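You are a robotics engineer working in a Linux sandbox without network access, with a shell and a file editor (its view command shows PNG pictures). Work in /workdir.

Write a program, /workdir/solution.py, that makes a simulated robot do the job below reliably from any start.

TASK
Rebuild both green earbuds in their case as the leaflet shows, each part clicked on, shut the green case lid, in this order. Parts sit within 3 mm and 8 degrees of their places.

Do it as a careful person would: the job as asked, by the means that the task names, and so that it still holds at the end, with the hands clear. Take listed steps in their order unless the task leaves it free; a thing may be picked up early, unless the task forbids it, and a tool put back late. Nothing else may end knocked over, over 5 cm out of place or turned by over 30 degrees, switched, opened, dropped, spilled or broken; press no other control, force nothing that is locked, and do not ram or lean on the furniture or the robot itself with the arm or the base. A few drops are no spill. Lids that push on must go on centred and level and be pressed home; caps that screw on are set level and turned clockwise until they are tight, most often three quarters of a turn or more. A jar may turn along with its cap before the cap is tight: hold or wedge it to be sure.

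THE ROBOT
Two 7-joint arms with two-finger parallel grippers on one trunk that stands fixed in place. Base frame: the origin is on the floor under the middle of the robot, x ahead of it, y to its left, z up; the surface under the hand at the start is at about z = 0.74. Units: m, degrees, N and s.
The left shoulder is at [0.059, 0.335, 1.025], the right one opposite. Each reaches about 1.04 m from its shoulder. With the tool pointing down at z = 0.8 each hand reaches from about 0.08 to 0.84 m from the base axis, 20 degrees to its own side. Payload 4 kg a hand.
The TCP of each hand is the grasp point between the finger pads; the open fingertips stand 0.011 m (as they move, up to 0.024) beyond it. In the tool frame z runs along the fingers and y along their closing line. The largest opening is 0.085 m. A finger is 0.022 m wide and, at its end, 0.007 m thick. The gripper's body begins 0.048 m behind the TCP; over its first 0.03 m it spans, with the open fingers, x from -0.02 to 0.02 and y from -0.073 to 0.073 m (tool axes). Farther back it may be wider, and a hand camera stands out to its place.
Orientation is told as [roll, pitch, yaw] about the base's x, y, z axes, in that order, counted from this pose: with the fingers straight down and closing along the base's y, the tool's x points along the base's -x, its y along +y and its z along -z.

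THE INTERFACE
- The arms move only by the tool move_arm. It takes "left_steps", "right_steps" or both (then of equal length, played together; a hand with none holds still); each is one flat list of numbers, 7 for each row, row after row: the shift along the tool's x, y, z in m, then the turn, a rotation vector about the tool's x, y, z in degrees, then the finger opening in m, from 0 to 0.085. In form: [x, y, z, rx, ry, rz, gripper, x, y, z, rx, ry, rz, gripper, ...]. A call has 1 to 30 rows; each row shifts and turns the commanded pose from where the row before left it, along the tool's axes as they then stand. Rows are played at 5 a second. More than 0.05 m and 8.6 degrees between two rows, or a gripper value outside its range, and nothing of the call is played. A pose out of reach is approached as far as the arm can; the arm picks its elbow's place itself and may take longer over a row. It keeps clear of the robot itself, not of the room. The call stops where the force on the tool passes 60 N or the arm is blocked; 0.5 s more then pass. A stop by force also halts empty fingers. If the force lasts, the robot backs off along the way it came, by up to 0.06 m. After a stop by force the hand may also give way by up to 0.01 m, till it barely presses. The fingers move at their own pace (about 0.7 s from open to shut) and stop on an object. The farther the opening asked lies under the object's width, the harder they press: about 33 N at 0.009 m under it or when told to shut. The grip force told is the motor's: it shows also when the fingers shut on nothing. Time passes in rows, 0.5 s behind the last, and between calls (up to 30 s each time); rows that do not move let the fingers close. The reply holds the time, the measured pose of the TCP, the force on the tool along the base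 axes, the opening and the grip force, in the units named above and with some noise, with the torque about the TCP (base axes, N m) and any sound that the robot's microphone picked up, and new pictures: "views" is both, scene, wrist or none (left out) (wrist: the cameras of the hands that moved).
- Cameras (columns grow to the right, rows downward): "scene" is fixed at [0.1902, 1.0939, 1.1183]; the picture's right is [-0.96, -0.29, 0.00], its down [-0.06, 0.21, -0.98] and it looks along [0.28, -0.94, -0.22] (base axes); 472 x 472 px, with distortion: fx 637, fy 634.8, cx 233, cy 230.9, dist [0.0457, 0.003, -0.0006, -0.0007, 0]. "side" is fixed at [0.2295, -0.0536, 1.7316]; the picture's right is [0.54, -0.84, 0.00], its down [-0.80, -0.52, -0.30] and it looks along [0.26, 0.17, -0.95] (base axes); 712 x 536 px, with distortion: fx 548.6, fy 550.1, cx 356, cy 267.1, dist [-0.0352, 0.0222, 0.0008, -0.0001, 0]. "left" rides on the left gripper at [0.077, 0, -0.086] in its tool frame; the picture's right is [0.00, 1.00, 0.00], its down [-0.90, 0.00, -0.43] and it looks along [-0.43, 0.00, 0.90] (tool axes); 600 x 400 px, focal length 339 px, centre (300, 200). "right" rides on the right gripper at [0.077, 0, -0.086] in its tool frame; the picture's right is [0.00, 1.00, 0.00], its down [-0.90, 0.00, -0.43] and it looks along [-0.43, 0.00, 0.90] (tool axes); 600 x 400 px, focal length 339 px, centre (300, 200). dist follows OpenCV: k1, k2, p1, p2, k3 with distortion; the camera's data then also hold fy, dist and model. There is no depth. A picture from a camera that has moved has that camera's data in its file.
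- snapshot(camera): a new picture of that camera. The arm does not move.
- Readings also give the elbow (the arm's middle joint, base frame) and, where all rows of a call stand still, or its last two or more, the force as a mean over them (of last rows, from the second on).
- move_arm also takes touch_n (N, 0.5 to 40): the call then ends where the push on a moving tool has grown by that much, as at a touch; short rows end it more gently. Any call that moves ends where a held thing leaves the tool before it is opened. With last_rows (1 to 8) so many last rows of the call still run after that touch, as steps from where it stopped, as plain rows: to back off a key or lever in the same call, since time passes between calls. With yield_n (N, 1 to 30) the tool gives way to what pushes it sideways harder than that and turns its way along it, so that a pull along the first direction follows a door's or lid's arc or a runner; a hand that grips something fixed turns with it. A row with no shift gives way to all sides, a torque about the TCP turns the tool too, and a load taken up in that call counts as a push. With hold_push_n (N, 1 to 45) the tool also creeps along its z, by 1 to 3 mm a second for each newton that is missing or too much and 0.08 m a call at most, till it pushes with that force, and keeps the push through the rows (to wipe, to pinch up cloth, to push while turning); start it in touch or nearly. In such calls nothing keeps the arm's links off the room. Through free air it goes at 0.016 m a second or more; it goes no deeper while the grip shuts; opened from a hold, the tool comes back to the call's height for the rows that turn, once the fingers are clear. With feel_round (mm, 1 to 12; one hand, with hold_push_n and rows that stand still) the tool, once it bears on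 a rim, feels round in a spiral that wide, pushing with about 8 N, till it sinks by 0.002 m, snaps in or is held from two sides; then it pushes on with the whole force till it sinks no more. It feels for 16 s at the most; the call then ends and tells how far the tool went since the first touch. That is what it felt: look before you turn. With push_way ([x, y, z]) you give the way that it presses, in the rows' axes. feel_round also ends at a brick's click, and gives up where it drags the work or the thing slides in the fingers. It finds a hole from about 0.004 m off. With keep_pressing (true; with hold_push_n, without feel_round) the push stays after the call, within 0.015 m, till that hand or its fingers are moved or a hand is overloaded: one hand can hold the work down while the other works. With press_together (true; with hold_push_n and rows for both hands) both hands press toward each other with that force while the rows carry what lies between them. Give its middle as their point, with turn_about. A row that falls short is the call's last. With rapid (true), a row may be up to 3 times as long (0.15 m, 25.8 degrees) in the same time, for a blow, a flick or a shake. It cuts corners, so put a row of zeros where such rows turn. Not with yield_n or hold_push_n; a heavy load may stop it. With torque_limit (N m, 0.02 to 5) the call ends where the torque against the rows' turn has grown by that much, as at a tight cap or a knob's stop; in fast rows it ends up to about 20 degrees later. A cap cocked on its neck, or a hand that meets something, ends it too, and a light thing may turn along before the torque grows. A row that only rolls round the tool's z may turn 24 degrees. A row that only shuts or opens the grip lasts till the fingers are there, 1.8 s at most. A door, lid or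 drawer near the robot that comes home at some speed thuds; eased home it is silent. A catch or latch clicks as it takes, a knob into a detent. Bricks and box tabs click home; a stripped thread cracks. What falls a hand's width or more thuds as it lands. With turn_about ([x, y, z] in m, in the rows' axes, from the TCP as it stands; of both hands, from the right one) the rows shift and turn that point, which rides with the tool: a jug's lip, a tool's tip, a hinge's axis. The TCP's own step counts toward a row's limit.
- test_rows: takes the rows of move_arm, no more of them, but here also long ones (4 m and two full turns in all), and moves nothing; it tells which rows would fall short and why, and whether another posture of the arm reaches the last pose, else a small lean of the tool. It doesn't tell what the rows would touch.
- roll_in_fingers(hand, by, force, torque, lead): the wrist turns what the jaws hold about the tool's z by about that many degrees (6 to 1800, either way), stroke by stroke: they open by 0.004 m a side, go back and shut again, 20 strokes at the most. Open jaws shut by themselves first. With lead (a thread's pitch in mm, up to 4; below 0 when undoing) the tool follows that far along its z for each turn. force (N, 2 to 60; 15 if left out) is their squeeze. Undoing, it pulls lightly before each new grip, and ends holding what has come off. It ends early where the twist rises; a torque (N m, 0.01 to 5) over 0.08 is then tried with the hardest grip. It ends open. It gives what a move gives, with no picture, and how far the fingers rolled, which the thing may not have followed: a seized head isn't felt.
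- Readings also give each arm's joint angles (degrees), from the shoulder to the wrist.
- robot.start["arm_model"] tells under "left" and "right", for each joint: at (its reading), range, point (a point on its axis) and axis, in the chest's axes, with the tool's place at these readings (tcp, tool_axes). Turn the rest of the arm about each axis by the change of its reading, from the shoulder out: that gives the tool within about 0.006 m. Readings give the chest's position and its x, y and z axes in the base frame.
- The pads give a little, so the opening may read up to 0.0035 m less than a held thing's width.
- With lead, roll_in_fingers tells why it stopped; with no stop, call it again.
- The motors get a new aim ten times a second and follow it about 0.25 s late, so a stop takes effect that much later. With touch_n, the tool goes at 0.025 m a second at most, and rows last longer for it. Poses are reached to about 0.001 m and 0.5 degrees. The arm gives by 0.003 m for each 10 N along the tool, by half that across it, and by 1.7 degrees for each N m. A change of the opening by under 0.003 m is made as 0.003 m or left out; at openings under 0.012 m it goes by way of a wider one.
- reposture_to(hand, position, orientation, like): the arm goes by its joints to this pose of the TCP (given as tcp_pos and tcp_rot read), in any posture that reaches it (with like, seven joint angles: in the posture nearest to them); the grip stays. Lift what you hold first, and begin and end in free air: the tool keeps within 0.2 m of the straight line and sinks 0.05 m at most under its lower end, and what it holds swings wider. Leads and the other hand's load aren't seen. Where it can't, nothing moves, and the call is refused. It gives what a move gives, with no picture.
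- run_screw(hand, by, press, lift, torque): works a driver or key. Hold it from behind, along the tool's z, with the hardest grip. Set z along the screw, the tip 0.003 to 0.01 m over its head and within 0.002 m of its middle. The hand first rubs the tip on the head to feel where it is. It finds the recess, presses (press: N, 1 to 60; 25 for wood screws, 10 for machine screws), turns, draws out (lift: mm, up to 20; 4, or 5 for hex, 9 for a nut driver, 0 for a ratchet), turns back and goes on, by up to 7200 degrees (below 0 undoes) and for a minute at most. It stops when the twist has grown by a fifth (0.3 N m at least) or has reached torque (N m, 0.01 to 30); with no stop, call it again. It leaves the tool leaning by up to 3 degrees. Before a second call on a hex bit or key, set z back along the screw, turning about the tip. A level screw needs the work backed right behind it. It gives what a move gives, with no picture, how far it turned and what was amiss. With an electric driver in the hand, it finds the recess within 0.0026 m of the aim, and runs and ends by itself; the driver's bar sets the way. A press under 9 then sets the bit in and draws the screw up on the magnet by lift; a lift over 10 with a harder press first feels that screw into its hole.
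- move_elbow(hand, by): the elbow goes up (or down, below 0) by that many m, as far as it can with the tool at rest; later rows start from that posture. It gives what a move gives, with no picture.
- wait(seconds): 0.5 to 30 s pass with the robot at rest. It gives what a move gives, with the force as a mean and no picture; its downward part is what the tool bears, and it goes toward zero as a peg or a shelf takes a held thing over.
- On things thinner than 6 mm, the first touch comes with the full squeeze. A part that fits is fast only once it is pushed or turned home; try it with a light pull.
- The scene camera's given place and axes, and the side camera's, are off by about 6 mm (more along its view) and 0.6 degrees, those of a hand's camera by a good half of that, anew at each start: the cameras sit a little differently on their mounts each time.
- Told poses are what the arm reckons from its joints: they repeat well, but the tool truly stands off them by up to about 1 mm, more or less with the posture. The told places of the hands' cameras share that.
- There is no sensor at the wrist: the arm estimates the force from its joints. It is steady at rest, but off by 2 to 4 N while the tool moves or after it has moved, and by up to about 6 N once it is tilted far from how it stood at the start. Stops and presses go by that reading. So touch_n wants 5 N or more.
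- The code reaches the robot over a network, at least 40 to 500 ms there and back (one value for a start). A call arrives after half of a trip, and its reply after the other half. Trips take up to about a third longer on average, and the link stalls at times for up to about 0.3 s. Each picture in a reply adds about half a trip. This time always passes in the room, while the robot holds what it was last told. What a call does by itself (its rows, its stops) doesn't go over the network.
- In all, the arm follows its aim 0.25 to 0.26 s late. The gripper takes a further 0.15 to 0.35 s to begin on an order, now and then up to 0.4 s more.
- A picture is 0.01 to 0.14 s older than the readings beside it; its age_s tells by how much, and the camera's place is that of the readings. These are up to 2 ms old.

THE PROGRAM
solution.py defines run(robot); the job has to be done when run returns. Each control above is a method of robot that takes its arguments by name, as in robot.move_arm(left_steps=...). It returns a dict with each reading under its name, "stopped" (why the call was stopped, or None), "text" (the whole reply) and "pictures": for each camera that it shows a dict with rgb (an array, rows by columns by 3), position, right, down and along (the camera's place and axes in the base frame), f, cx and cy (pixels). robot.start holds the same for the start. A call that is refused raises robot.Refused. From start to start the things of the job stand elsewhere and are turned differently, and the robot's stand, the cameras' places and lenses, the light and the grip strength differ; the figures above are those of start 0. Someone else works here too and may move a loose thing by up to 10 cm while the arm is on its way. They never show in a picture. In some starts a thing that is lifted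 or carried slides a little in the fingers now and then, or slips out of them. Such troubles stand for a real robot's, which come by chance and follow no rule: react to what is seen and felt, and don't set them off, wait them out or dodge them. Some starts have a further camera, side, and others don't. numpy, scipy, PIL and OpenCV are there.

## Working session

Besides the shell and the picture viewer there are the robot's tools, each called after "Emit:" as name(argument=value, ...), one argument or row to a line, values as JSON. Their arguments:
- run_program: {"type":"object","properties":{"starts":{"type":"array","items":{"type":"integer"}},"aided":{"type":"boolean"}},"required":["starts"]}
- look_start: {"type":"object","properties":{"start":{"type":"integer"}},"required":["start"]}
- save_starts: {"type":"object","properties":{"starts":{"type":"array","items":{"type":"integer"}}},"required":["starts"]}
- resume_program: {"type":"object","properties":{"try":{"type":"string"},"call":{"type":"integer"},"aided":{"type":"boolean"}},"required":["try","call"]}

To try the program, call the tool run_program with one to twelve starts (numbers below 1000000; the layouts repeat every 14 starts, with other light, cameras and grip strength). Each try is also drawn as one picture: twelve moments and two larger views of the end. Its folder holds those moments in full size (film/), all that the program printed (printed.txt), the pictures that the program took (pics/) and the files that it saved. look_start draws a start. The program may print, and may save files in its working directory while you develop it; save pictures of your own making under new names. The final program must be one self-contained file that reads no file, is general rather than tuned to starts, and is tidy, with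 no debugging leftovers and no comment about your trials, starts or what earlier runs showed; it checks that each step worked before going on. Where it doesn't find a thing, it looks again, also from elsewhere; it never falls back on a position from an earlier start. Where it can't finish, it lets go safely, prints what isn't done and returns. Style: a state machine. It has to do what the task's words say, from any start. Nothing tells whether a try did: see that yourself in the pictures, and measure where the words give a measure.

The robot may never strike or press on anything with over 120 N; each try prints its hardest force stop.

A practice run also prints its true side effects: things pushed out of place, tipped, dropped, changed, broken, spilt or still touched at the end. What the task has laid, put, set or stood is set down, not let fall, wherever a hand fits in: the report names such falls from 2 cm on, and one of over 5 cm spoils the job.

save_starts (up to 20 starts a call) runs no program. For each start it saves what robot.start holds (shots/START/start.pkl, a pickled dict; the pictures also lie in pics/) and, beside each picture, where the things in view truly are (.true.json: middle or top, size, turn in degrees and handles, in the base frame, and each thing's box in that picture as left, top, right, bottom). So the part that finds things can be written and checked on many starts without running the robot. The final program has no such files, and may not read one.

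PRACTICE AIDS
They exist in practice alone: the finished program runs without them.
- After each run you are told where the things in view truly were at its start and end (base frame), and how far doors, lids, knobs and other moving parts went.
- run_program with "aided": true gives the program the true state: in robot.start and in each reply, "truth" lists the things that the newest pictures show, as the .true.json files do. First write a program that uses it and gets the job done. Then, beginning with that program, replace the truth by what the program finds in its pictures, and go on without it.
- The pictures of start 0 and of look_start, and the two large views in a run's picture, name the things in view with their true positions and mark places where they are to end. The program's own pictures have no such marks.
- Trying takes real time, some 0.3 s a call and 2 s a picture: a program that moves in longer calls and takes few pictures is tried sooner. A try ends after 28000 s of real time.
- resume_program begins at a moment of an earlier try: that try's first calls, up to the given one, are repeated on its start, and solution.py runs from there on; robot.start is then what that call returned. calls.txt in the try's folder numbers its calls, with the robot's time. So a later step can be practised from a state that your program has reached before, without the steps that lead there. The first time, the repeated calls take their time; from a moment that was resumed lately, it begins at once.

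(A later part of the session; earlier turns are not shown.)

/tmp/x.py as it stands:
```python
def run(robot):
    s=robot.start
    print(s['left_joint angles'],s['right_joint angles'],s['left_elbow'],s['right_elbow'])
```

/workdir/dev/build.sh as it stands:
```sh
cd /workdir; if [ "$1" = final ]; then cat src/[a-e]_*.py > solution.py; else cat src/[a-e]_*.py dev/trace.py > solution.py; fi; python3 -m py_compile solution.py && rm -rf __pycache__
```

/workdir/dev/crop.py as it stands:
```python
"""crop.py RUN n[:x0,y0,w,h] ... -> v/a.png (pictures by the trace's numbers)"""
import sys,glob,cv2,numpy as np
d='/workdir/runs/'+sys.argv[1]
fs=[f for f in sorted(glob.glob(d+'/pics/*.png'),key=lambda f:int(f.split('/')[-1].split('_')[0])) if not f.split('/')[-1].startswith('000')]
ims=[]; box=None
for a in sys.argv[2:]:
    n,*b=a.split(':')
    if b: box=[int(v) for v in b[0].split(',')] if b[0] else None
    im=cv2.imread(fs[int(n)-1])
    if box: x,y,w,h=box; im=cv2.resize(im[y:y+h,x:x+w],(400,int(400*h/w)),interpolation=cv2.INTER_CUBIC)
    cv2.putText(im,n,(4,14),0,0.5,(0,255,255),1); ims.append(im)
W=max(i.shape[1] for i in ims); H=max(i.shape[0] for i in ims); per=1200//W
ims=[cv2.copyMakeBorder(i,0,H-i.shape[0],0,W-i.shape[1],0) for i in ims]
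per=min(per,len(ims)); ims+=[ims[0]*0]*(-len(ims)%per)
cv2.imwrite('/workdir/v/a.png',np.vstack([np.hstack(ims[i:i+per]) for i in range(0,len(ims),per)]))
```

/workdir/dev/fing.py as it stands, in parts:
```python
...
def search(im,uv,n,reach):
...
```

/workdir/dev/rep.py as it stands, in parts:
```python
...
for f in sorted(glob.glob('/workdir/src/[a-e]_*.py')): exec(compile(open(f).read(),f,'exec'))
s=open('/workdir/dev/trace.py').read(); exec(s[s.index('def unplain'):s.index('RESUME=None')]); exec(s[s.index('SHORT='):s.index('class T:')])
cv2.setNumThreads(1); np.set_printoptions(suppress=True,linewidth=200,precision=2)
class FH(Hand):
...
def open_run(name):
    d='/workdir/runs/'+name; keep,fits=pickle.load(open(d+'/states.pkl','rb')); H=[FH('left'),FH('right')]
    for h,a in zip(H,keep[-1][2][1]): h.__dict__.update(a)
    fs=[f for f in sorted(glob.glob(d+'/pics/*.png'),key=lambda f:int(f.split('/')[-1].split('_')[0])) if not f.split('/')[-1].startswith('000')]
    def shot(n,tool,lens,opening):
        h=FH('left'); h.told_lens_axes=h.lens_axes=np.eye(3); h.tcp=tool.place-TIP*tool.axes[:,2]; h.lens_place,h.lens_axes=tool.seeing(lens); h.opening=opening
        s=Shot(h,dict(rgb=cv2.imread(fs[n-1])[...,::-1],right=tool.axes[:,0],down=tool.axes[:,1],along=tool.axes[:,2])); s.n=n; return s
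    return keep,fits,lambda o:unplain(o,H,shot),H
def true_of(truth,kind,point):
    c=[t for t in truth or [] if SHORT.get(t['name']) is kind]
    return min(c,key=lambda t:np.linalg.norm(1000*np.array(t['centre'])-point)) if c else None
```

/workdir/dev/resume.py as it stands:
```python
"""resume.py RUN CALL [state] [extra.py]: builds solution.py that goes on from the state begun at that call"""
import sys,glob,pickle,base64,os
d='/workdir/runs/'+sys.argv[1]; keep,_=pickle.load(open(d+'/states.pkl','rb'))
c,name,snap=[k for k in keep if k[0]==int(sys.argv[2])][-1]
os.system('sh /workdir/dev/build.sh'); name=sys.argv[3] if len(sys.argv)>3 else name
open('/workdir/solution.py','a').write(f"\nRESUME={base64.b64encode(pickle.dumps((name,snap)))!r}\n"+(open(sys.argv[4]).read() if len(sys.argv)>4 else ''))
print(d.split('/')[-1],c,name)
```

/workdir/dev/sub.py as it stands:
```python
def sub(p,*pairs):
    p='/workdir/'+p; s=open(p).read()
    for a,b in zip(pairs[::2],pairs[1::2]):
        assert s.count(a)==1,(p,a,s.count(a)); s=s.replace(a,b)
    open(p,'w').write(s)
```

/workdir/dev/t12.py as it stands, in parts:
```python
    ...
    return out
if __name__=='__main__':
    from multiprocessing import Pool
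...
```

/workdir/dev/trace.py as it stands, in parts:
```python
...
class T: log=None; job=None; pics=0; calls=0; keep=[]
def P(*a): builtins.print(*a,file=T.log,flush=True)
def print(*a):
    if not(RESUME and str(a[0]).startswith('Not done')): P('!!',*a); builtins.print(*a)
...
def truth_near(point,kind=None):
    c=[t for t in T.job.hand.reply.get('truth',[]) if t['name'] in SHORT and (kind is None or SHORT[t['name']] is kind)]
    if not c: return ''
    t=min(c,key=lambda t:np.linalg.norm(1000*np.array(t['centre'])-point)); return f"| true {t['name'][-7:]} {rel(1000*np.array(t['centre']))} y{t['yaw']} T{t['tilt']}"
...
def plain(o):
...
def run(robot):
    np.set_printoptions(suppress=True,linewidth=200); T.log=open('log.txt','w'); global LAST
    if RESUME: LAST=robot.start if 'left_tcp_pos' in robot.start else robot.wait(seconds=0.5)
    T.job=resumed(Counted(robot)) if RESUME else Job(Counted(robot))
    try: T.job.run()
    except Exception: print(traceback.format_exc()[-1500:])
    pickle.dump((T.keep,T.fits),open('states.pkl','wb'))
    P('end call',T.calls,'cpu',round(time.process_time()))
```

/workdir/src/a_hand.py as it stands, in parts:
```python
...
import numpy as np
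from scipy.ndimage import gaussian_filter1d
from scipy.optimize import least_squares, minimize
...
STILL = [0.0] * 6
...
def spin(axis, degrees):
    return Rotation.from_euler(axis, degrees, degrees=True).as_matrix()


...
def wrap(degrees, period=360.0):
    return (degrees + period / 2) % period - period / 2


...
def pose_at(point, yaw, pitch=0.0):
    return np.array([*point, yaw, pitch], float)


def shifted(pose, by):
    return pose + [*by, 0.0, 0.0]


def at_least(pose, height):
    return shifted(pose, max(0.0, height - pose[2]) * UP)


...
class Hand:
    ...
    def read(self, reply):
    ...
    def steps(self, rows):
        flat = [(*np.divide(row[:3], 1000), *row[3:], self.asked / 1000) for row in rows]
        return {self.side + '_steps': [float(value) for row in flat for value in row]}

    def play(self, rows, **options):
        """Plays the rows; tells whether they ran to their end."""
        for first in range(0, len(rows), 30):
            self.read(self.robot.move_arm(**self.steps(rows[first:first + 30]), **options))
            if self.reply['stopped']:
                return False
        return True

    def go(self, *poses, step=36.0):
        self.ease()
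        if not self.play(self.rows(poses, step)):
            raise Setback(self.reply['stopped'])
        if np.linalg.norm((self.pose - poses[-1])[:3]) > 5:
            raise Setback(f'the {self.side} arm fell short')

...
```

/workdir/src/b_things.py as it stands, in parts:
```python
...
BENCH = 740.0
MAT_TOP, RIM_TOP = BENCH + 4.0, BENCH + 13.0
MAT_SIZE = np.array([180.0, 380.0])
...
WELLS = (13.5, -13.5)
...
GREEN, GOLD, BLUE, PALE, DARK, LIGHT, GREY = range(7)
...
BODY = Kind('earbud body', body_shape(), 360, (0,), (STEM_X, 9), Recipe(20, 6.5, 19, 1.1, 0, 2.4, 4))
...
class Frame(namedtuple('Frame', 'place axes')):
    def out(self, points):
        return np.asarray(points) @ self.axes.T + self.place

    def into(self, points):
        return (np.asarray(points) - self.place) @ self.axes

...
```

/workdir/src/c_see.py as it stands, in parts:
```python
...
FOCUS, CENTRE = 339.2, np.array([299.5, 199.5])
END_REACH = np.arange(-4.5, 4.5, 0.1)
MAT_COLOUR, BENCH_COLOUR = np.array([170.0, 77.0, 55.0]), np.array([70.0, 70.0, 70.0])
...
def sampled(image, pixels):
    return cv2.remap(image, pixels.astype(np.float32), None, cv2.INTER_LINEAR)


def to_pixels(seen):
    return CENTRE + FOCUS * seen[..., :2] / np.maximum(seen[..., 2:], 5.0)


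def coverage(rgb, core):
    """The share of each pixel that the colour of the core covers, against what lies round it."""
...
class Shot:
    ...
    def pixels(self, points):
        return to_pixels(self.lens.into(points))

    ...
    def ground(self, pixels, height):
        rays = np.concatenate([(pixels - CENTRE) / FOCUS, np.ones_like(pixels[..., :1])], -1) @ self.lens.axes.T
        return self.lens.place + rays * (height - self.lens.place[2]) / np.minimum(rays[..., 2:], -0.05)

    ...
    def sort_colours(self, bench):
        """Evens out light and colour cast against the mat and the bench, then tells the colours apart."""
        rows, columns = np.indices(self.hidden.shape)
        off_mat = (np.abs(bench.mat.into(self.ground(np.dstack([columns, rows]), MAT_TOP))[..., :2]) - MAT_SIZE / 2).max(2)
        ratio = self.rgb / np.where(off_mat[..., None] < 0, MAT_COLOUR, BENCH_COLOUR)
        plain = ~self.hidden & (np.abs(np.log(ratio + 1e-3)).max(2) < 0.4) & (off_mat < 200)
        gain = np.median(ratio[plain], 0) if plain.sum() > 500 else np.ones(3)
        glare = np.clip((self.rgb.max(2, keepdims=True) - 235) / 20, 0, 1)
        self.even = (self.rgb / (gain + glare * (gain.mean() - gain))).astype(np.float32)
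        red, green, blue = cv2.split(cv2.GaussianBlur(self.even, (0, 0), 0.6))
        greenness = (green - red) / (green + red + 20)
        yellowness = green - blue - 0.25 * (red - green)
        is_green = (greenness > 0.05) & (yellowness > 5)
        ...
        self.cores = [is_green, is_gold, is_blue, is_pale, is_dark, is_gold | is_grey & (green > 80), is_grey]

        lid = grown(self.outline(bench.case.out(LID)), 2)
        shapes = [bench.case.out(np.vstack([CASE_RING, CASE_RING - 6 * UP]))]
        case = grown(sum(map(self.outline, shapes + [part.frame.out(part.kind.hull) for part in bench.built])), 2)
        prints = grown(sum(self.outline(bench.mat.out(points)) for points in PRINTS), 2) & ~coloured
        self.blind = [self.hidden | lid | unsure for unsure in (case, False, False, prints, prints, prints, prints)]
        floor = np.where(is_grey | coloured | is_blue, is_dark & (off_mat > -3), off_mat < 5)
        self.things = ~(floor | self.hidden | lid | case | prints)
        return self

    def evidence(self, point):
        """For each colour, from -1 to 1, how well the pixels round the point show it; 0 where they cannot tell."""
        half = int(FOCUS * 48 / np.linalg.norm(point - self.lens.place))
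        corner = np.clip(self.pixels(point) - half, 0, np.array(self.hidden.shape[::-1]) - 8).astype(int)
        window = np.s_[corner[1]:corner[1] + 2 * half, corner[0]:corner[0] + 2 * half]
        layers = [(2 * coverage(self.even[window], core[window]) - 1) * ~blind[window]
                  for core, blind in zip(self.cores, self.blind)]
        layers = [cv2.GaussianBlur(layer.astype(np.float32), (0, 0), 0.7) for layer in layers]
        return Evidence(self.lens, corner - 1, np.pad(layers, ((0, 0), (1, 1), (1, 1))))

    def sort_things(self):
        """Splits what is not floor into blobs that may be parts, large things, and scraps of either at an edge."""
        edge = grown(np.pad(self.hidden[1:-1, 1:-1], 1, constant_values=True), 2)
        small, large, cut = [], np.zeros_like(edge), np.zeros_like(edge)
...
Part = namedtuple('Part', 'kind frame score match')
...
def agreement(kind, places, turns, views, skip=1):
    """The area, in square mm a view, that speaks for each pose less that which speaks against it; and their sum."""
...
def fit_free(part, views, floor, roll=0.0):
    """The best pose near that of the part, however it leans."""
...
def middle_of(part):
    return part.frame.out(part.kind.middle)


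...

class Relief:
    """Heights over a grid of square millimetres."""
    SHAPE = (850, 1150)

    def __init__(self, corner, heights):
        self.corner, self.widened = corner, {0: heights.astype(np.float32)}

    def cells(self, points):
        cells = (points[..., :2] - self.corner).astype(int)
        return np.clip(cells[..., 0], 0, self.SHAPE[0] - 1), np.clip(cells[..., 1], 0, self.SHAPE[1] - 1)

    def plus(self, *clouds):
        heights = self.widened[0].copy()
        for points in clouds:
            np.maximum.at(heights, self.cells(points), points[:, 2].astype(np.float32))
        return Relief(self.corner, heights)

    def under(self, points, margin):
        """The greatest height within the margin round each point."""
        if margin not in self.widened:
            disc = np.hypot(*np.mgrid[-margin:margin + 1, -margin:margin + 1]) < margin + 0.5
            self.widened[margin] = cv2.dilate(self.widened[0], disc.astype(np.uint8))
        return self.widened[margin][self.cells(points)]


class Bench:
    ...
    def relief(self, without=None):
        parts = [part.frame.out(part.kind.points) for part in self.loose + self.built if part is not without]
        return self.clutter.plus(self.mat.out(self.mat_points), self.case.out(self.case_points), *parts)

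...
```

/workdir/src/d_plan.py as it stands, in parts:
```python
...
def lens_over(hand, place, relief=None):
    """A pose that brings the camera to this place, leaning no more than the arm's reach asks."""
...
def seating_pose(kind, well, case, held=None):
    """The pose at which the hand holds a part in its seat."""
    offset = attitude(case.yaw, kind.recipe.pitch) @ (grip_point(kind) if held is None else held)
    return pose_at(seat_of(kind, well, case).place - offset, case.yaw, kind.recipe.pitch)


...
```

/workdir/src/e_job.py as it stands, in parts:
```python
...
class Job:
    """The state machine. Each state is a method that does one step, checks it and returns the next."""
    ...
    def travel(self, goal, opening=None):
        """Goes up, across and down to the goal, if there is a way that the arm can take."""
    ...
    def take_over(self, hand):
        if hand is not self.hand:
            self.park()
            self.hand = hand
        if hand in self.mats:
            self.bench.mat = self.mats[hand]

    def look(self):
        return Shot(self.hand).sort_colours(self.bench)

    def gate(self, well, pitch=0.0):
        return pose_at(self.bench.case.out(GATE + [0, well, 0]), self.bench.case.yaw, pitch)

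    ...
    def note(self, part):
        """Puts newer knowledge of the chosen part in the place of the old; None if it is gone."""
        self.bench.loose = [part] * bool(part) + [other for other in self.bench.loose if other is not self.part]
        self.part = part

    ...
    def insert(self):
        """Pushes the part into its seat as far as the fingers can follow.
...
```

View /workdir/v/a.png

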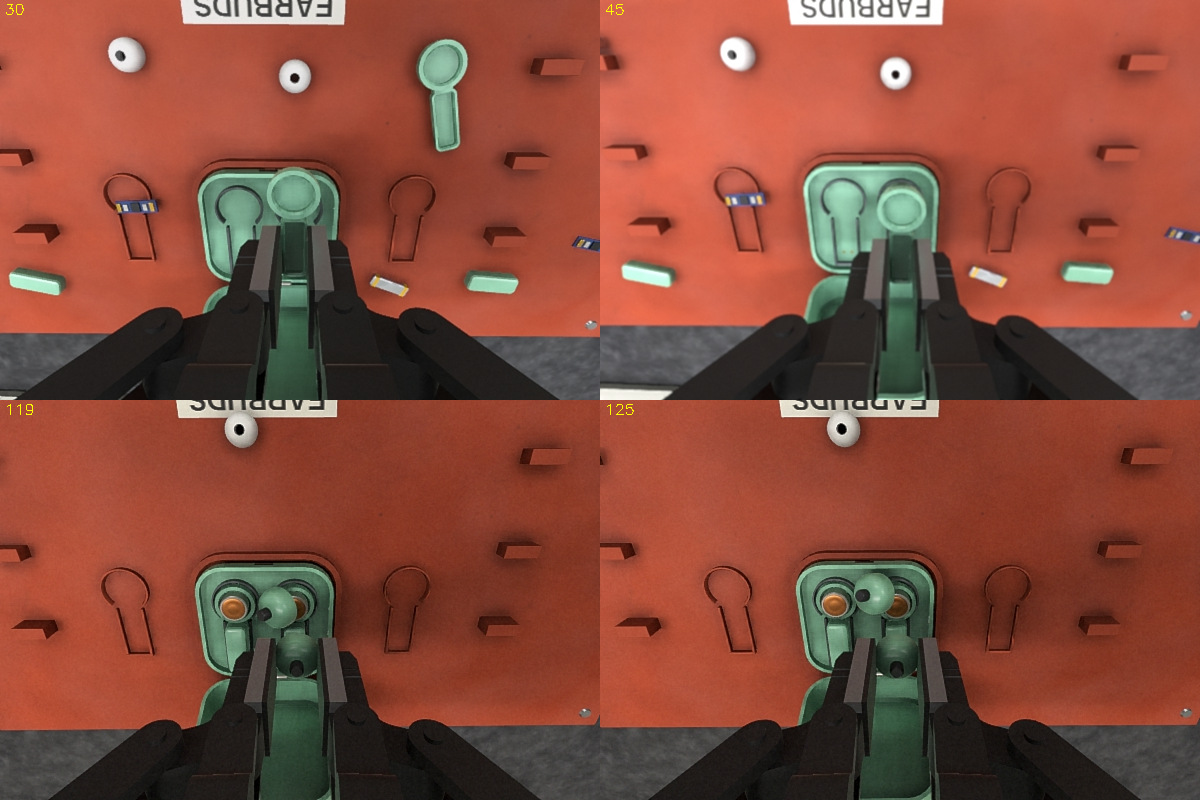

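```bash
cd /workdir && cat > dev/x_drop.py <<'E'
CASE_VIEWS = ((-80, 70, 150), (-35, 0, 210), (-80, -70, 150))
def case_shots(j):
    shots=[]
    for place in CASE_VIEWS:
        pose=lens_over(j.hand,j.bench.case.out(place),j.bench.relief())
        if pose is not None and j.travel(pose,10): shots.append(j.look())
    return shots
def experiment(j):
    rng=np.random.default_rng(SEED); Job.recover=lambda j:None; h=j.hand; case=j.bench.case
    Job.can_see=None; before=case_shots(j)
    for kind in DROPS:
        well=rng.choice(WELLS); j.steps[:0]=[(kind,well)]
        try:
            state=j.choose
            while state!=j.insert: state=state()
        except Setback as e: P('!!',e); j.grip=None; continue
        g=j.hand; s=seating_pose(kind,well,case,j.grip.held.place)
        a=pose_at(case.out([-3,well,40]),case.yaw,kind.recipe.pitch); b=at_least(s,BENCH+30); t=rng.uniform(0,1)
        p=shifted(a+t*(b-a),[rng.uniform(-10,2),rng.uniform(-7,7),0]); g.go(at_least(p,BENCH+40),p); g.asked=g.opening+5; g.play([STILL]*5); j.grip=None; j.note(None)
        g.go(at_least(g.pose,BENCH+45),j.gate(0)); j.take_over(h); after_=case_shots(j)
        P('R',kind.name,len(after_),truth_near(case.out([0,0,15]),kind))
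        T.fits.append(('drop',plain((kind,before,after_,j.bench)),h.reply.get('truth'))); before=after_
Job.experiment=experiment
E
grep -n "^study" runs/050_start15/log.txt | sed 's/ t[0-9]* cpu.*//' | tr '\n' ';'; (cat dev/x_drop.py; echo "SEED=1; DROPS=[BODY,BODY,STEM_LID,BATTERY,DOME]") > /tmp/x.py; python3 dev/resume.py 046_start4 $(grep -m1 "^study" runs/046_start4/log.txt | sed 's/.*call \([0-9]*\).*/\1/') experiment /tmp/x.py;  grep -n "^study" runs/046_start2/log.txt | sed 's/ t[0-9]* cpu.*//' | tr '\n' ';'
```

```text
9:study r earbud body call 72;26:study r earbud body call 140;44:study r stick battery call 196;54:study r stick battery call 232;72:study r stick battery call 285;90:study r stem board call 346;98:study r stem board call 379;113:study r stem board call 428;123:study r stem board call 463;138:study r stem lid call 507;159:study r stem lid call 589;175:study r speaker call 649;190:study r speaker call 699;205:study r dome call 756;214:study r dome call 800;231:study l dome call 869;246:study l ear tip call 923;264:study r ear tip call 992;046_start4 68 experiment
8:study l earbud body call 68;26:study l earbud body call 139;35:study l earbud body call 180;53:study l stick battery call 250;62:study l stick battery call 284;81:study l stick battery call 346;100:study l stem board call 406;116:study l stem board call 455;124:study l stem board call 489;140:study l stem lid call 547;159:study l stem lid call 614;175:study l speaker call 676;191:study r speaker call 738;197:study r speaker call 783;213:study r dome call 835;233:study r dome call 910;249:study l ear tip call 966;268:study l ear tip call 1029;
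```

Emit:
resume_program(
  try="046_start4",
  call=68,
  aided=true,
)

```text
start 4: the program ran to its end; ended at 551 s after 280 calls; force stops 0; side effects: none; picture: runs/051_start4/film.png
truly, at the start (base frame, m): earbud body middle [0.661, -0.15, 0.742], turned 86.0 degrees; earbud body middle [0.457, -0.092, 0.746], turned -18.0 degrees; stick battery middle [0.594, 0.142, 0.746], turned -105.0 degrees; stem board middle [0.504, 0.141, 0.745], turned -70.0 degrees; stem lid middle [0.568, 0.235, 0.747], turned -111.0 degrees; earbud speaker middle [0.624, 0.139, 0.747], turned 4.0 degrees; earbud dome middle [0.495, 0.099, 0.751], turned 70.0 degrees; soft ear tip middle [0.455, 0.054, 0.748], turned -99.0 degrees; stick battery middle [0.539, 0.018, 0.748], turned -64.0 degrees; stem board middle [0.519, -0.024, 0.747], turned -102.0 degrees; stem lid middle [0.581, -0.043, 0.747], turned -99.0 degrees; earbud speaker middle [0.423, 0.051, 0.743], turned 140.0 degrees; earbud dome middle [0.47, 0.015, 0.751], turned 121.0 degrees; soft ear tip middle [0.419, 0.102, 0.744], turned -80.0 degrees; green case lid middle [0.611, 0.08, 0.777], turned to 106.0 degrees (shut 0.0, open 106.0); purple wide plug middle [0.531, -0.268, 0.744], turned -90.0 degrees
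truly, at the end (base frame, m): earbud body middle [0.544, 0.071, 0.755], turned 180.0 degrees; earbud body middle [0.549, 0.1, 0.755], turned -180.0 degrees; stick battery middle [0.593, 0.23, 0.746], turned -121.0 degrees; stem board middle [0.504, 0.141, 0.745], turned -70.0 degrees; stem lid middle [0.554, 0.097, 0.759], turned -180.0 degrees; earbud speaker middle [0.624, 0.139, 0.747], turned 4.0 degrees; earbud dome middle [0.552, 0.057, 0.759], turned 69.0 degrees; soft ear tip middle [0.455, 0.054, 0.748], turned -99.0 degrees; stick battery middle [0.539, 0.018, 0.748], turned -64.0 degrees; stem board middle [0.519, -0.024, 0.747], turned -102.0 degrees; stem lid middle [0.581, -0.043, 0.747], turned -99.0 degrees; earbud speaker middle [0.423, 0.051, 0.743], turned 140.0 degrees; earbud dome middle [0.47, 0.015, 0.751], turned 121.0 degrees; soft ear tip middle [0.419, 0.102, 0.744], turned -80.0 degrees; green case lid middle [0.611, 0.08, 0.777], turned to 106.0 degrees (shut 0.0, open 106.0); green earbud case middle [0.558, 0.08, 0.748], turned -90.0 degrees
truly, parts that move: green case lid turns from 0 (shut) to 106 (open) degrees: 106 at the start, 106 to 106 on the way, 106 at the end
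```

```bash
cd /workdir && grep "^R\|^!!" runs/051*/log.txt; (cat dev/x_drop.py; echo "SEED=2; DROPS=[STEM_LID,SPEAKER,STEM_LID,DOME,EAR_TIP]") > /tmp/x.py; python3 dev/resume.py 050_start15 507 experiment /tmp/x.py
```

```text
R earbud body 3 | true ud body [-8.9 19.9 15. ] y-180.0 T1
R earbud body 3 | true ud body [-13.9  -9.1  15. ] y179.0 T1
R stem lid 3 | true tem lid [-3.9 16.9 19. ] y-180.0 T4
!! the stick battery is no longer where it was seen
R dome 3 | true ud dome [ -5.9 -23.1  19. ] y69.0 T29
050_start15 507 experiment
```

Emit:
resume_program(
  try="050_start15",
  call=507,
  aided=true,
)

```text
start 15: the program ran to its end; ended at 1114 s after 296 calls; force stops 0; side effects: none; picture: runs/052_start15/film.png
truly, at the start (base frame, m): earbud body middle [0.389, -0.254, 0.742], turned -175.0 degrees; earbud body middle [0.583, -0.386, 0.742], turned 37.0 degrees; stick battery middle [0.587, 0.039, 0.746], turned -63.0 degrees; stem board middle [0.57, -0.017, 0.745], turned -85.0 degrees; stem lid middle [0.485, -0.102, 0.747], turned -94.0 degrees; earbud speaker middle [0.342, -0.193, 0.743], turned -131.0 degrees; earbud dome middle [0.669, 0.111, 0.747], turned 68.0 degrees; soft ear tip middle [0.384, 0.0, 0.744], turned -31.0 degrees; stick battery middle [0.498, -0.226, 0.746], turned -98.0 degrees; stem board middle [0.566, -0.191, 0.748], turned -68.0 degrees; stem lid middle [0.575, -0.262, 0.747], turned -79.0 degrees; earbud speaker middle [0.491, -0.17, 0.747], turned 84.0 degrees; earbud dome middle [0.639, -0.01, 0.749], turned 52.0 degrees; soft ear tip middle [0.41, -0.195, 0.744], turned -171.0 degrees; green case lid middle [0.611, -0.12, 0.777], turned to 106.0 degrees (shut 0.0, open 106.0); repaired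 phone middle [0.701, -0.462, 0.783], turned -90.0 degrees
truly, at the end (base frame, m): earbud body middle [0.56, -0.106, 0.751], turned 179.0 degrees; earbud body middle [0.56, -0.133, 0.751], turned 180.0 degrees; stick battery middle [0.57, -0.133, 0.753], turned -2.0 degrees; stem board middle [0.57, -0.133, 0.756], turned 0.0 degrees; stem lid middle [0.564, -0.166, 0.747], turned 31.0 degrees; earbud speaker middle [0.547, -0.106, 0.756], turned -150.0 degrees; earbud dome middle [0.669, 0.111, 0.747], turned 68.0 degrees; soft ear tip middle [0.384, 0.0, 0.744], turned -31.0 degrees; stick battery middle [0.569, -0.106, 0.753], turned -2.0 degrees; stem board middle [0.569, -0.106, 0.756], turned 178.0 degrees; stem lid middle [0.555, -0.133, 0.757], turned 0.0 degrees; earbud speaker middle [0.491, -0.17, 0.747], turned 84.0 degrees; earbud dome middle [0.551, -0.095, 0.76], turned 9.0 degrees; soft ear tip middle [0.548, -0.119, 0.756], turned -140.0 degrees; green case lid middle [0.612, -0.119, 0.777], turned to 106.0 degrees (shut 0.0, open 106.0); green earbud case middle [0.559, -0.119, 0.748], turned -90.0 degrees
truly, parts that move: green case lid turns from 0 (shut) to 106 (open) degrees: 106 at the start, 106 to 106 on the way, 106 at the end
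```

```bash
cd /workdir && grep "^R\|^!!" runs/052*/log.txt; (cat dev/x_drop.py; echo "SEED=3; DROPS=[DOME,DOME,EAR_TIP,EAR_TIP]") > /tmp/x.py; python3 dev/resume.py 046_start2 835 experiment /tmp/x.py
```

```text
R stem lid 3 | true tem lid [  6.1 -46.    7. ] y31.0 T0
R speaker 3 | true speaker [-9.9 12.  16. ] y-150.0 T20
R stem lid 3 | true tem lid [ -2.9 -13.   17. ] y0.0 T13
R dome 3 | true ud dome [-6.9 25.  20. ] y20.0 T44
R ear tip 3 | true ear tip [-9.9  1.  16. ] y-140.0 T145
046_start2 835 experiment
```

Emit:
resume_program(
  try="046_start2",
  call=835,
  aided=true,
)

```text
start 2: the program ran to its end; ended at 1288 s after 203 calls; force stops 0; side effects: none; picture: runs/053_start2/film.png
truly, at the start (base frame, m): earbud body middle [0.639, 0.098, 0.745], turned -34.0 degrees; earbud body middle [0.65, 0.257, 0.742], turned 164.0 degrees; stick battery middle [0.531, 0.089, 0.746], turned -69.0 degrees; stem board middle [0.516, 0.186, 0.745], turned -78.0 degrees; stem lid middle [0.599, 0.182, 0.747], turned -104.0 degrees; earbud speaker middle [0.412, 0.099, 0.743], turned 166.0 degrees; earbud dome middle [0.594, -0.082, 0.751], turned 101.0 degrees; soft ear tip middle [0.397, 0.156, 0.744], turned -42.0 degrees; stick battery middle [0.477, -0.054, 0.746], turned -82.0 degrees; stem board middle [0.531, -0.029, 0.746], turned -108.0 degrees; stem lid middle [0.546, -0.127, 0.747], turned -85.0 degrees; earbud speaker middle [0.591, -0.232, 0.743], turned -107.0 degrees; earbud dome middle [0.417, -0.143, 0.747], turned 17.0 degrees; soft ear tip middle [0.495, 0.114, 0.748], turned -8.0 degrees; green case lid middle [0.611, 0.03, 0.777], turned to 106.0 degrees (shut 0.0, open 106.0); green earbud case middle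 [0.558, 0.03, 0.748], turned -90.0 degrees
truly, at the end (base frame, m): earbud body middle [0.56, 0.016, 0.751], turned 180.0 degrees; earbud body middle [0.56, 0.043, 0.751], turned 180.0 degrees; stick battery middle [0.57, 0.043, 0.753], turned -1.0 degrees; stem board middle [0.57, 0.043, 0.756], turned 179.0 degrees; stem lid middle [0.569, 0.016, 0.756], turned -179.0 degrees; earbud speaker middle [0.547, 0.043, 0.755], turned 167.0 degrees; earbud dome middle [0.535, 0.068, 0.75], turned 86.0 degrees; soft ear tip middle [0.534, 0.025, 0.757], turned -47.0 degrees; stick battery middle [0.569, 0.016, 0.753], turned -180.0 degrees; stem board middle [0.569, 0.016, 0.756], turned 180.0 degrees; stem lid middle [0.569, 0.043, 0.756], turned 180.0 degrees; earbud speaker middle [0.547, 0.016, 0.755], turned -115.0 degrees; earbud dome middle [0.555, 0.018, 0.765], turned 15.0 degrees; soft ear tip middle [0.548, 0.043, 0.768], turned 30.0 degrees; green case lid middle [0.612, 0.03, 0.777], turned to 106.0 degrees (shut 0.0, open 106.0); green earbud case middle [0.559, 0.03, 0.748], turned -90.0 degrees
truly, parts that move: green case lid turns from 0 (shut) to 106 (open) degrees: 106 at the start, 105.5 to 106 on the way, 106 at the end
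```

```bash
cd /workdir && grep "^R\|^!!" runs/053*/log.txt
```

```text
R dome 3 | true ud dome [ -3.1 -12.   25. ] y15.0 T4
R dome 3 | true ud dome [ -3.1 -12.   25. ] y15.0 T4
R ear tip 3 | true ear tip [-24.1  -5.   17. ] y-47.0 T94
R ear tip 3 | true ear tip [-10.1  13.   28. ] y30.0 T0
```

```bash
cd /workdir && cat > dev/d1.py <<'E'
from rep import *
def drops(runs):
    for r in runs:
        keep,fits,u,H=open_run(r)
        for tag,o,truth in fits:
            if tag=='drop':
                kind,b,a,bench=u(o)
                for s in a+b: s.sort_colours(bench)
                yield r,kind,b,a,bench,truth
RUNS=['051_start4','052_start15','053_start2']
def warp(a,b):
    rows,cols=np.indices(a.hidden.shape); return sampled(b.even,b.pixels(a.ground(np.dstack([cols,rows]),RIM_TOP)))
if __name__=='__main__':
    rows=[]
    for i,(r,kind,b,a,bench,truth) in enumerate(drops(RUNS)):
        if kind.mark!=GREEN: continue
        row=[]
        for v in (1,0):
            c=a[v].pixels(bench.case.out([0,0,13.])); h=int(FOCUS*42/np.linalg.norm(a[v].lens.place-bench.case.place))
            cut=lambda im:cv2.resize(cv2.getRectSubPix(np.clip(im,0,255).astype(np.uint8),(2*h,2*h),tuple(map(float,c))),(200,200),interpolation=cv2.INTER_CUBIC)[...,::-1]
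            d=cv2.GaussianBlur(a[v].even-warp(a[v],b[v]),(0,0),0.6)
            row+=[cut(a[v].even),cut(128+2.5*d)][:1+(v==1)] if 0 else [cut(a[v].even),cut(128+2.5*d)][v==0:]
        rows.append(np.hstack(row))
    rows+=[rows[0]*0]*(len(rows)%2)
    cv2.imwrite('/workdir/v/a.png',np.vstack([np.hstack(rows[i:i+2]) for i in range(0,len(rows),2)]))
E
cd dev && python3 d1.py
```

```text
(no output)
```

View /workdir/v/a.png

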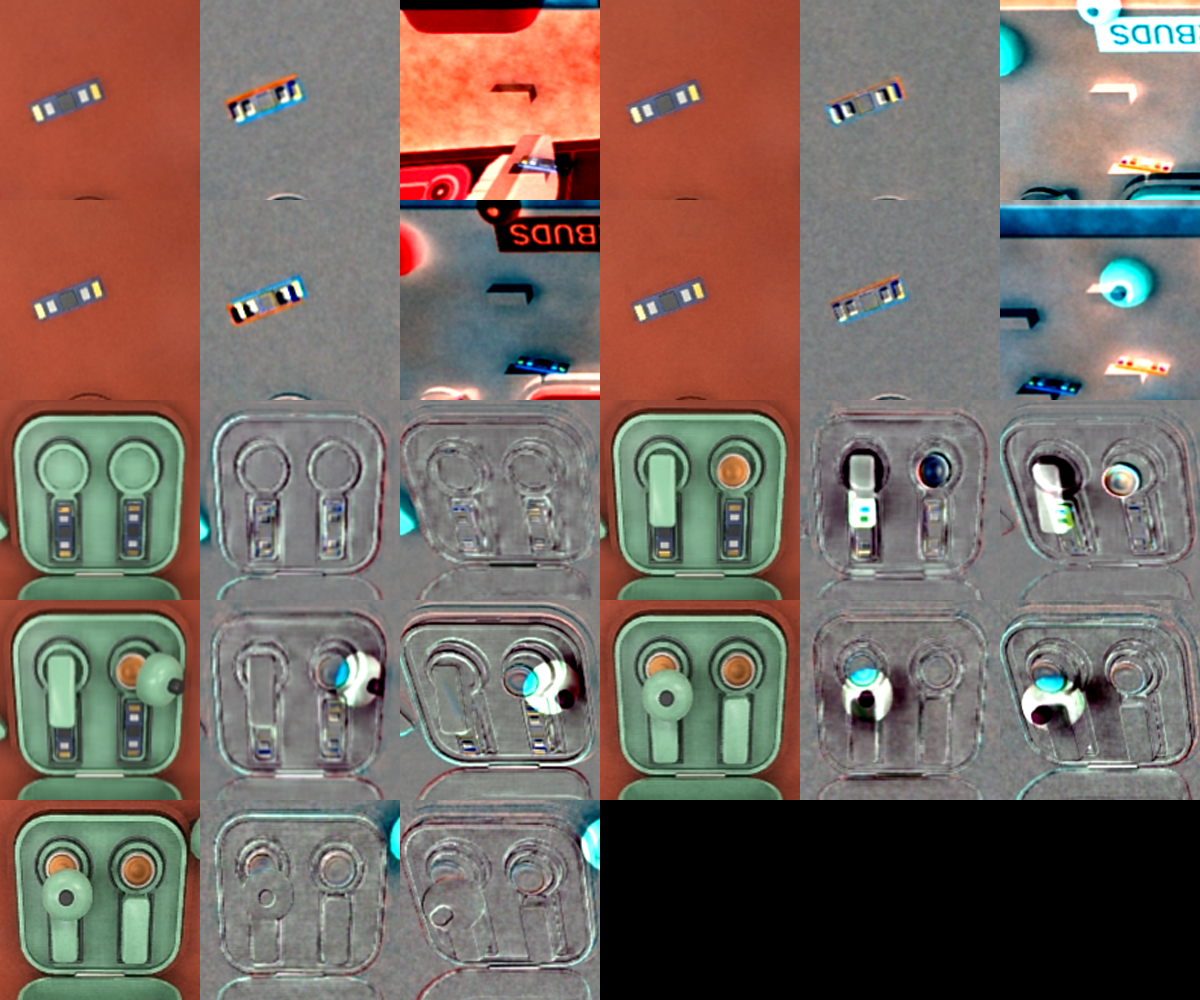

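```bash
cd /workdir && for r in 051_start4 052_start15 053_start2; do ls runs/$r/pics | grep png | tr '\n' ' ' | cut -c1-200; ls runs/$r/pics | grep -c png; grep -o "pic[0-9]*" runs/$r/log.txt | tail -1; done
```

```text
087_left.png 093_left.png 098_left.png 101_left.png 108_left.png 113_left.png 118_left.png 152_left.png 157_left.png 161_left.png 169_left.png 191_left.png 202_left.png 207_left.png 210_left.png 217_r
42
pic38
562_right.png 565_right.png 568_right.png 573_right.png 576_right.png 579_right.png 586_right.png 600_right.png 610_right.png 613_right.png 616_right.png 622_right.png 626_right.png 630_right.png 637_
46
pic43
1002_right.png 1005_right.png 1008_right.png 1013_left.png 1017_left.png 1021_left.png 1028_left.png 1040_left.png 1050_right.png 1053_right.png 1056_right.png 1061_right.png 1064_right.png 1067_right
35
pic32
```

```bash
cd /workdir && ls runs/051_start4/pics | grep -v json | tail -5; python3 - <<'E'
import sys; sys.path.insert(0,'/workdir/dev')
from sub import sub
sub('dev/rep.py',"if not f.split('/')[-1].startswith('000')]","if not f.split('/')[-1].startswith('000') and f.endswith(('left.png','right.png'))]")
E
grep -n "pic" runs/051_start4/log.txt | cut -c1-60 | head -5; head -3 runs/051_start4/calls.txt; ls runs/051_start4/pics | grep png | head -50 | tr '\n' ' '
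```

```text
360_left.png
378_left.png
388_left.png
392_left.png
396_left.png
2:    seen earbud body [-101.4 -172.5    7.3] y162 t0 s451 m
10:    seen earbud body [ -50.6 -150.3    6.8] y13 t0 s414 m
13:    shifted m0.97 s427 [0.88 0.27] pic10
17:    inhand [-0.6  0.3] pic11 | true ud body [-85.9 -40.1 
20:    seen earbud body [ 103.7 -230.7    2.8] y-94 t0 s443 
1 1.4 s move_arm
2 2.7 s move_arm
3 6.5 s move_arm
087_left.png 093_left.png 098_left.png 101_left.png 108_left.png 113_left.png 118_left.png 152_left.png 157_left.png 161_left.png 169_left.png 191_left.png 202_left.png 207_left.png 210_left.png 217_right.png 220_right.png 224_right.png 231_right.png 252_right.png 264_left.png 268_left.png 271_left.png 278_left.png 282_left.png 286_left.png 294_left.png 310_left.png 321_left.png 325_left.png 328_left.png 334_left.png 339_left.png 343_left.png 346_left.png 349_left.png 352_left.png 360_left.png 378_left.png 388_left.png 392_left.png 396_left.png 
```

```bash
cd /workdir && python3 - <<'E'
import sys; sys.path.insert(0,'/workdir/dev')
from sub import sub
sub('dev/rep.py',"    def shot(n,","    import re; m=re.search(r'pics (\\d+)',open(d+'/log.txt').read()[-60:]); fs=fs[-int(m[1]):] if m else fs[name=='051_start4':]\n    def shot(n,")
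sub('dev/trace.py',"P('end call',T.calls,'cpu',round(time.process_time()))","P('end call',T.calls,'cpu',round(time.process_time()),'pics',T.pics)")
sub('dev/crop.py',"ims=[]; box=None","import re; m=re.search(r'pics (\\d+)',open(d+'/log.txt').read()[-60:]); fs=fs[-int(m[1]):] if m else fs\nims=[]; box=None")
sub('dev/d1.py',"if kind.mark!=GREEN: continue","if i>3: break")
E
cd dev && python3 d1.py
```

```text
(no output)
```

View /workdir/v/a.png

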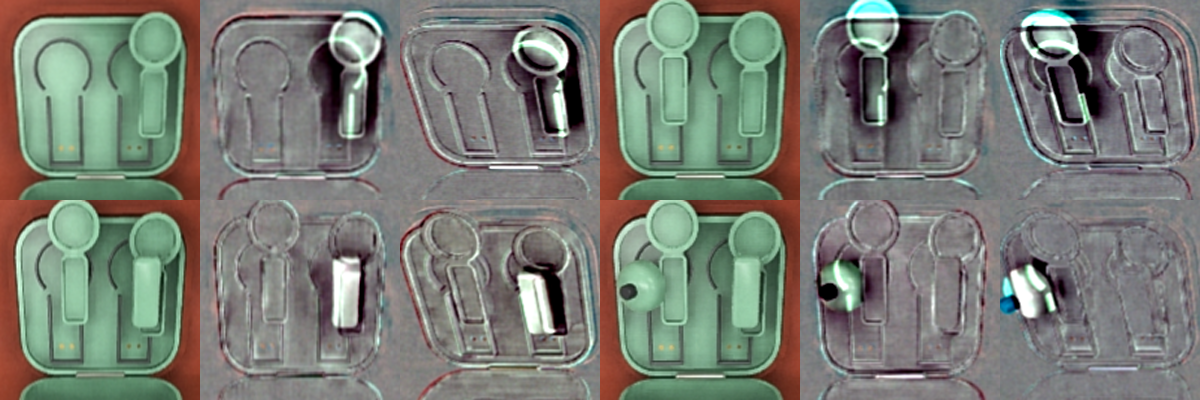

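```bash
cd /workdir && cat > /tmp/e.py <<'E'
import sys; sys.path.insert(0,'/workdir/dev')
from sub import sub
sub('src/c_see.py',
'''        rows, columns = np.indices(self.hidden.shape)
        off_mat = (np.abs(bench.mat.into(self.ground(np.dstack([columns, rows]), MAT_TOP))[..., :2]) - MAT_SIZE / 2).max(2)
''','''        off_mat = (np.abs(bench.mat.into(self.ground(ALL_PIXELS, MAT_TOP))[..., :2]) - MAT_SIZE / 2).max(2)
''',
"END_REACH =","ALL_PIXELS = np.dstack(np.meshgrid(np.arange(600), np.arange(400)))\nEND_REACH =",
'''        self.things = ~(floor | self.hidden | lid | case | prints)
        return self
''','''        self.things = ~(floor | self.hidden | lid | case | prints)
        self.bounds = [np.ones(self.hidden.shape)] * len(self.cores)
        return self

    def compare(self, earlier):
        """Lets only what is new since an earlier picture count. Green on green shows by catching more light."""
        old = sampled(earlier.even, earlier.pixels(self.ground(ALL_PIXELS, RIM_TOP)))
        new, old = (np.log(cv2.GaussianBlur(rgb, (0, 0), 0.6) + 15) for rgb in (self.even, old))
        near = np.ones((3, 3), np.uint8)
        change = new - np.clip(new, cv2.erode(old, near), cv2.dilate(old, near))
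        tint = np.ptp(cv2.GaussianBlur(new - old, (0, 0), 0.8), axis=2)
        self.bounds = [np.clip(np.abs(change).max(2) / 0.05 - 1, -1, 1)] * len(self.cores)
        self.bounds[GREEN] = np.clip(np.maximum((new - old)[..., 1] / PAR[0], tint / PAR[1] - 1) - PAR[2], -PAR[3], 1)
        self.blind[GREEN] = self.hidden
        return self
''',
'''        layers = [(2 * coverage(self.even[window], core[window]) - 1) * ~blind[window]
                  for core, blind in zip(self.cores, self.blind)]''',
'''        layers = [np.minimum(2 * coverage(self.even[window], core[window]) - 1, bound[window]) * ~blind[window]
                  for core, bound, blind in zip(self.cores, self.bounds, self.blind)]''',
"class Relief:",'''def find_fallen(kind, shots, bench):
    """The pose of a part that has come to lie in or by the case, from pictures compared with earlier ones."""
    views = [shot.evidence(bench.case.out([-8, 0, 15])) for shot in shots]
    grid = bench.case.out(np.moveaxis(np.mgrid[-48:36:1.5, -44:45:1.5, 6:34:2], 0, -1))
    seen = [sampled(layers[kind.mark], to_pixels(lens.into(grid.reshape(-1, grid.shape[2], 3))) - corner) for lens, corner, layers in views]
    votes = gaussian_filter(np.maximum(np.min(seen, 0), 0).reshape(grid.shape[:3]), (3, 3, 1.5))
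    peak, reach = grid[np.unravel_index(votes.argmax(), votes.shape)], 2 + kind.size[0] / 4
    middles = peak + np.array(list(product(*[np.linspace(-reach, reach, int(reach / 1.5) + 1)] * 2, (-5, -2))))
    starts = []
    for roll in (0, 40, -40, 90, 135, 180)[:1 if kind is BODY else None]:
        turns = spin('xyz', list(product([roll], (-20, 0, 20), np.arange(0, 360, 15))))
        turns, places = np.repeat(turns, len(middles), 0), np.tile(middles, (len(turns), 1))
        places -= turns @ kind.middle
        scores = agreement(kind, places, turns, views, skip=11)[0]
        starts += [Part(kind, Frame(places[i], turns[i]), scores[i], 0) for i in np.argsort(-scores)[:12:4]]
    return max((fit_free(start, views, MAT_TOP) for start in starts), key=likelihood)


class Relief:''')
sub('src/a_hand.py',"import gaussian_filter1d","import gaussian_filter, gaussian_filter1d")
E
python3 /tmp/e.py; cat > dev/d2.py <<'E'
from d1 import *
import rep
D=list(drops(sys.argv[1].split(',') if len(sys.argv)>1 and sys.argv[1] else RUNS))
def one(a):
    i,par=a; rep.PAR=par; r,kind,b,a,bench,truth=D[i]; t0=time.time()
    p=find_fallen(kind,[s.compare(o) for s,o in zip(a,b)],bench); m=middle_of(p); t=true_of(truth,kind,m); c=1000*np.array(t['centre'])
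    return f"{i:2} {kind.name[-5:]:5} {bench.case.into(c).round()} T{t['tilt']:<3} err{(m-c).round(1)} t{p.frame.tilt:.0f} dy{0 if kind.round else wrap(p.frame.yaw-t['yaw'],180):.0f} s{p.score:.0f} m{p.match:.2f} {time.time()-t0:.0f}s"
if __name__=='__main__':
    from multiprocessing import Pool
    for par in eval(sys.argv[2]) if len(sys.argv)>2 else [(0.08,0.12,0.4,0.5)]:
        print(par); print('\n'.join(Pool(os.cpu_count()).map(one,[(i,par) for i in range(len(D)) if len(sys.argv)<4 or D[i][1].mark==GREEN])))
E
cd dev; nproc; python3 d2.py
```

```text
2
(0.08, 0.12, 0.4, 0.5)
 0  body [-8. 20. 15.] T1   err[-0.4  1.  -0.5] t17 dy6 s123 m0.45 1s
 1  body [-13.  -9.  15.] T1   err[-0.5  1.3 -2.4] t16 dy9 s80 m0.31 1s
 2 m lid [-3. 17. 19.] T4   err[-0.4 -0.6  1.6] t1 dy-0 s148 m0.84 1s
 3 dome  [ -5. -23.  19.] T29  err[ 0.5  0.3 -0.8] t29 dy0 s92 m0.56 2s
 4 m lid [  5. -46.   7.] T0   err[ 0.6 -0.2 -0.3] t0 dy0 s100 m0.94 2s
 5 eaker [-10.  12.  16.] T20  err[-0.2 -0.1 -0.1] t18 dy0 s70 m0.99 1s
 6 m lid [ -4. -13.  17.] T13  err[ 0.1 -0.2  1.6] t2 dy-1 s163 m0.91 1s
 7 dome  [-7. 25. 20.] T44  err[ 0.4 -1.4 -1. ] t45 dy0 s133 m0.76 2s
 8 r tip [-10.   1.  16.] T145 err[-0.9 -0.6  1.3] t162 dy0 s46 m0.57 1s
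 9 dome  [ -4. -12.  25.] T4   err[ 0.4  0.1 -0.6] t4 dy0 s130 m0.68 2s
10 dome  [-24.  38.  10.] T131 err[2.5 4.6 4. ] t42 dy0 s110 m0.96 2s
11 r tip [-25.  -5.  17.] T94  err[0.4 0.3 0.3] t94 dy0 s79 m0.97 1s
12 r tip [-11.  13.  28.] T0   err[-0.2  0.   0.5] t1 dy0 s87 m0.94 1s
```

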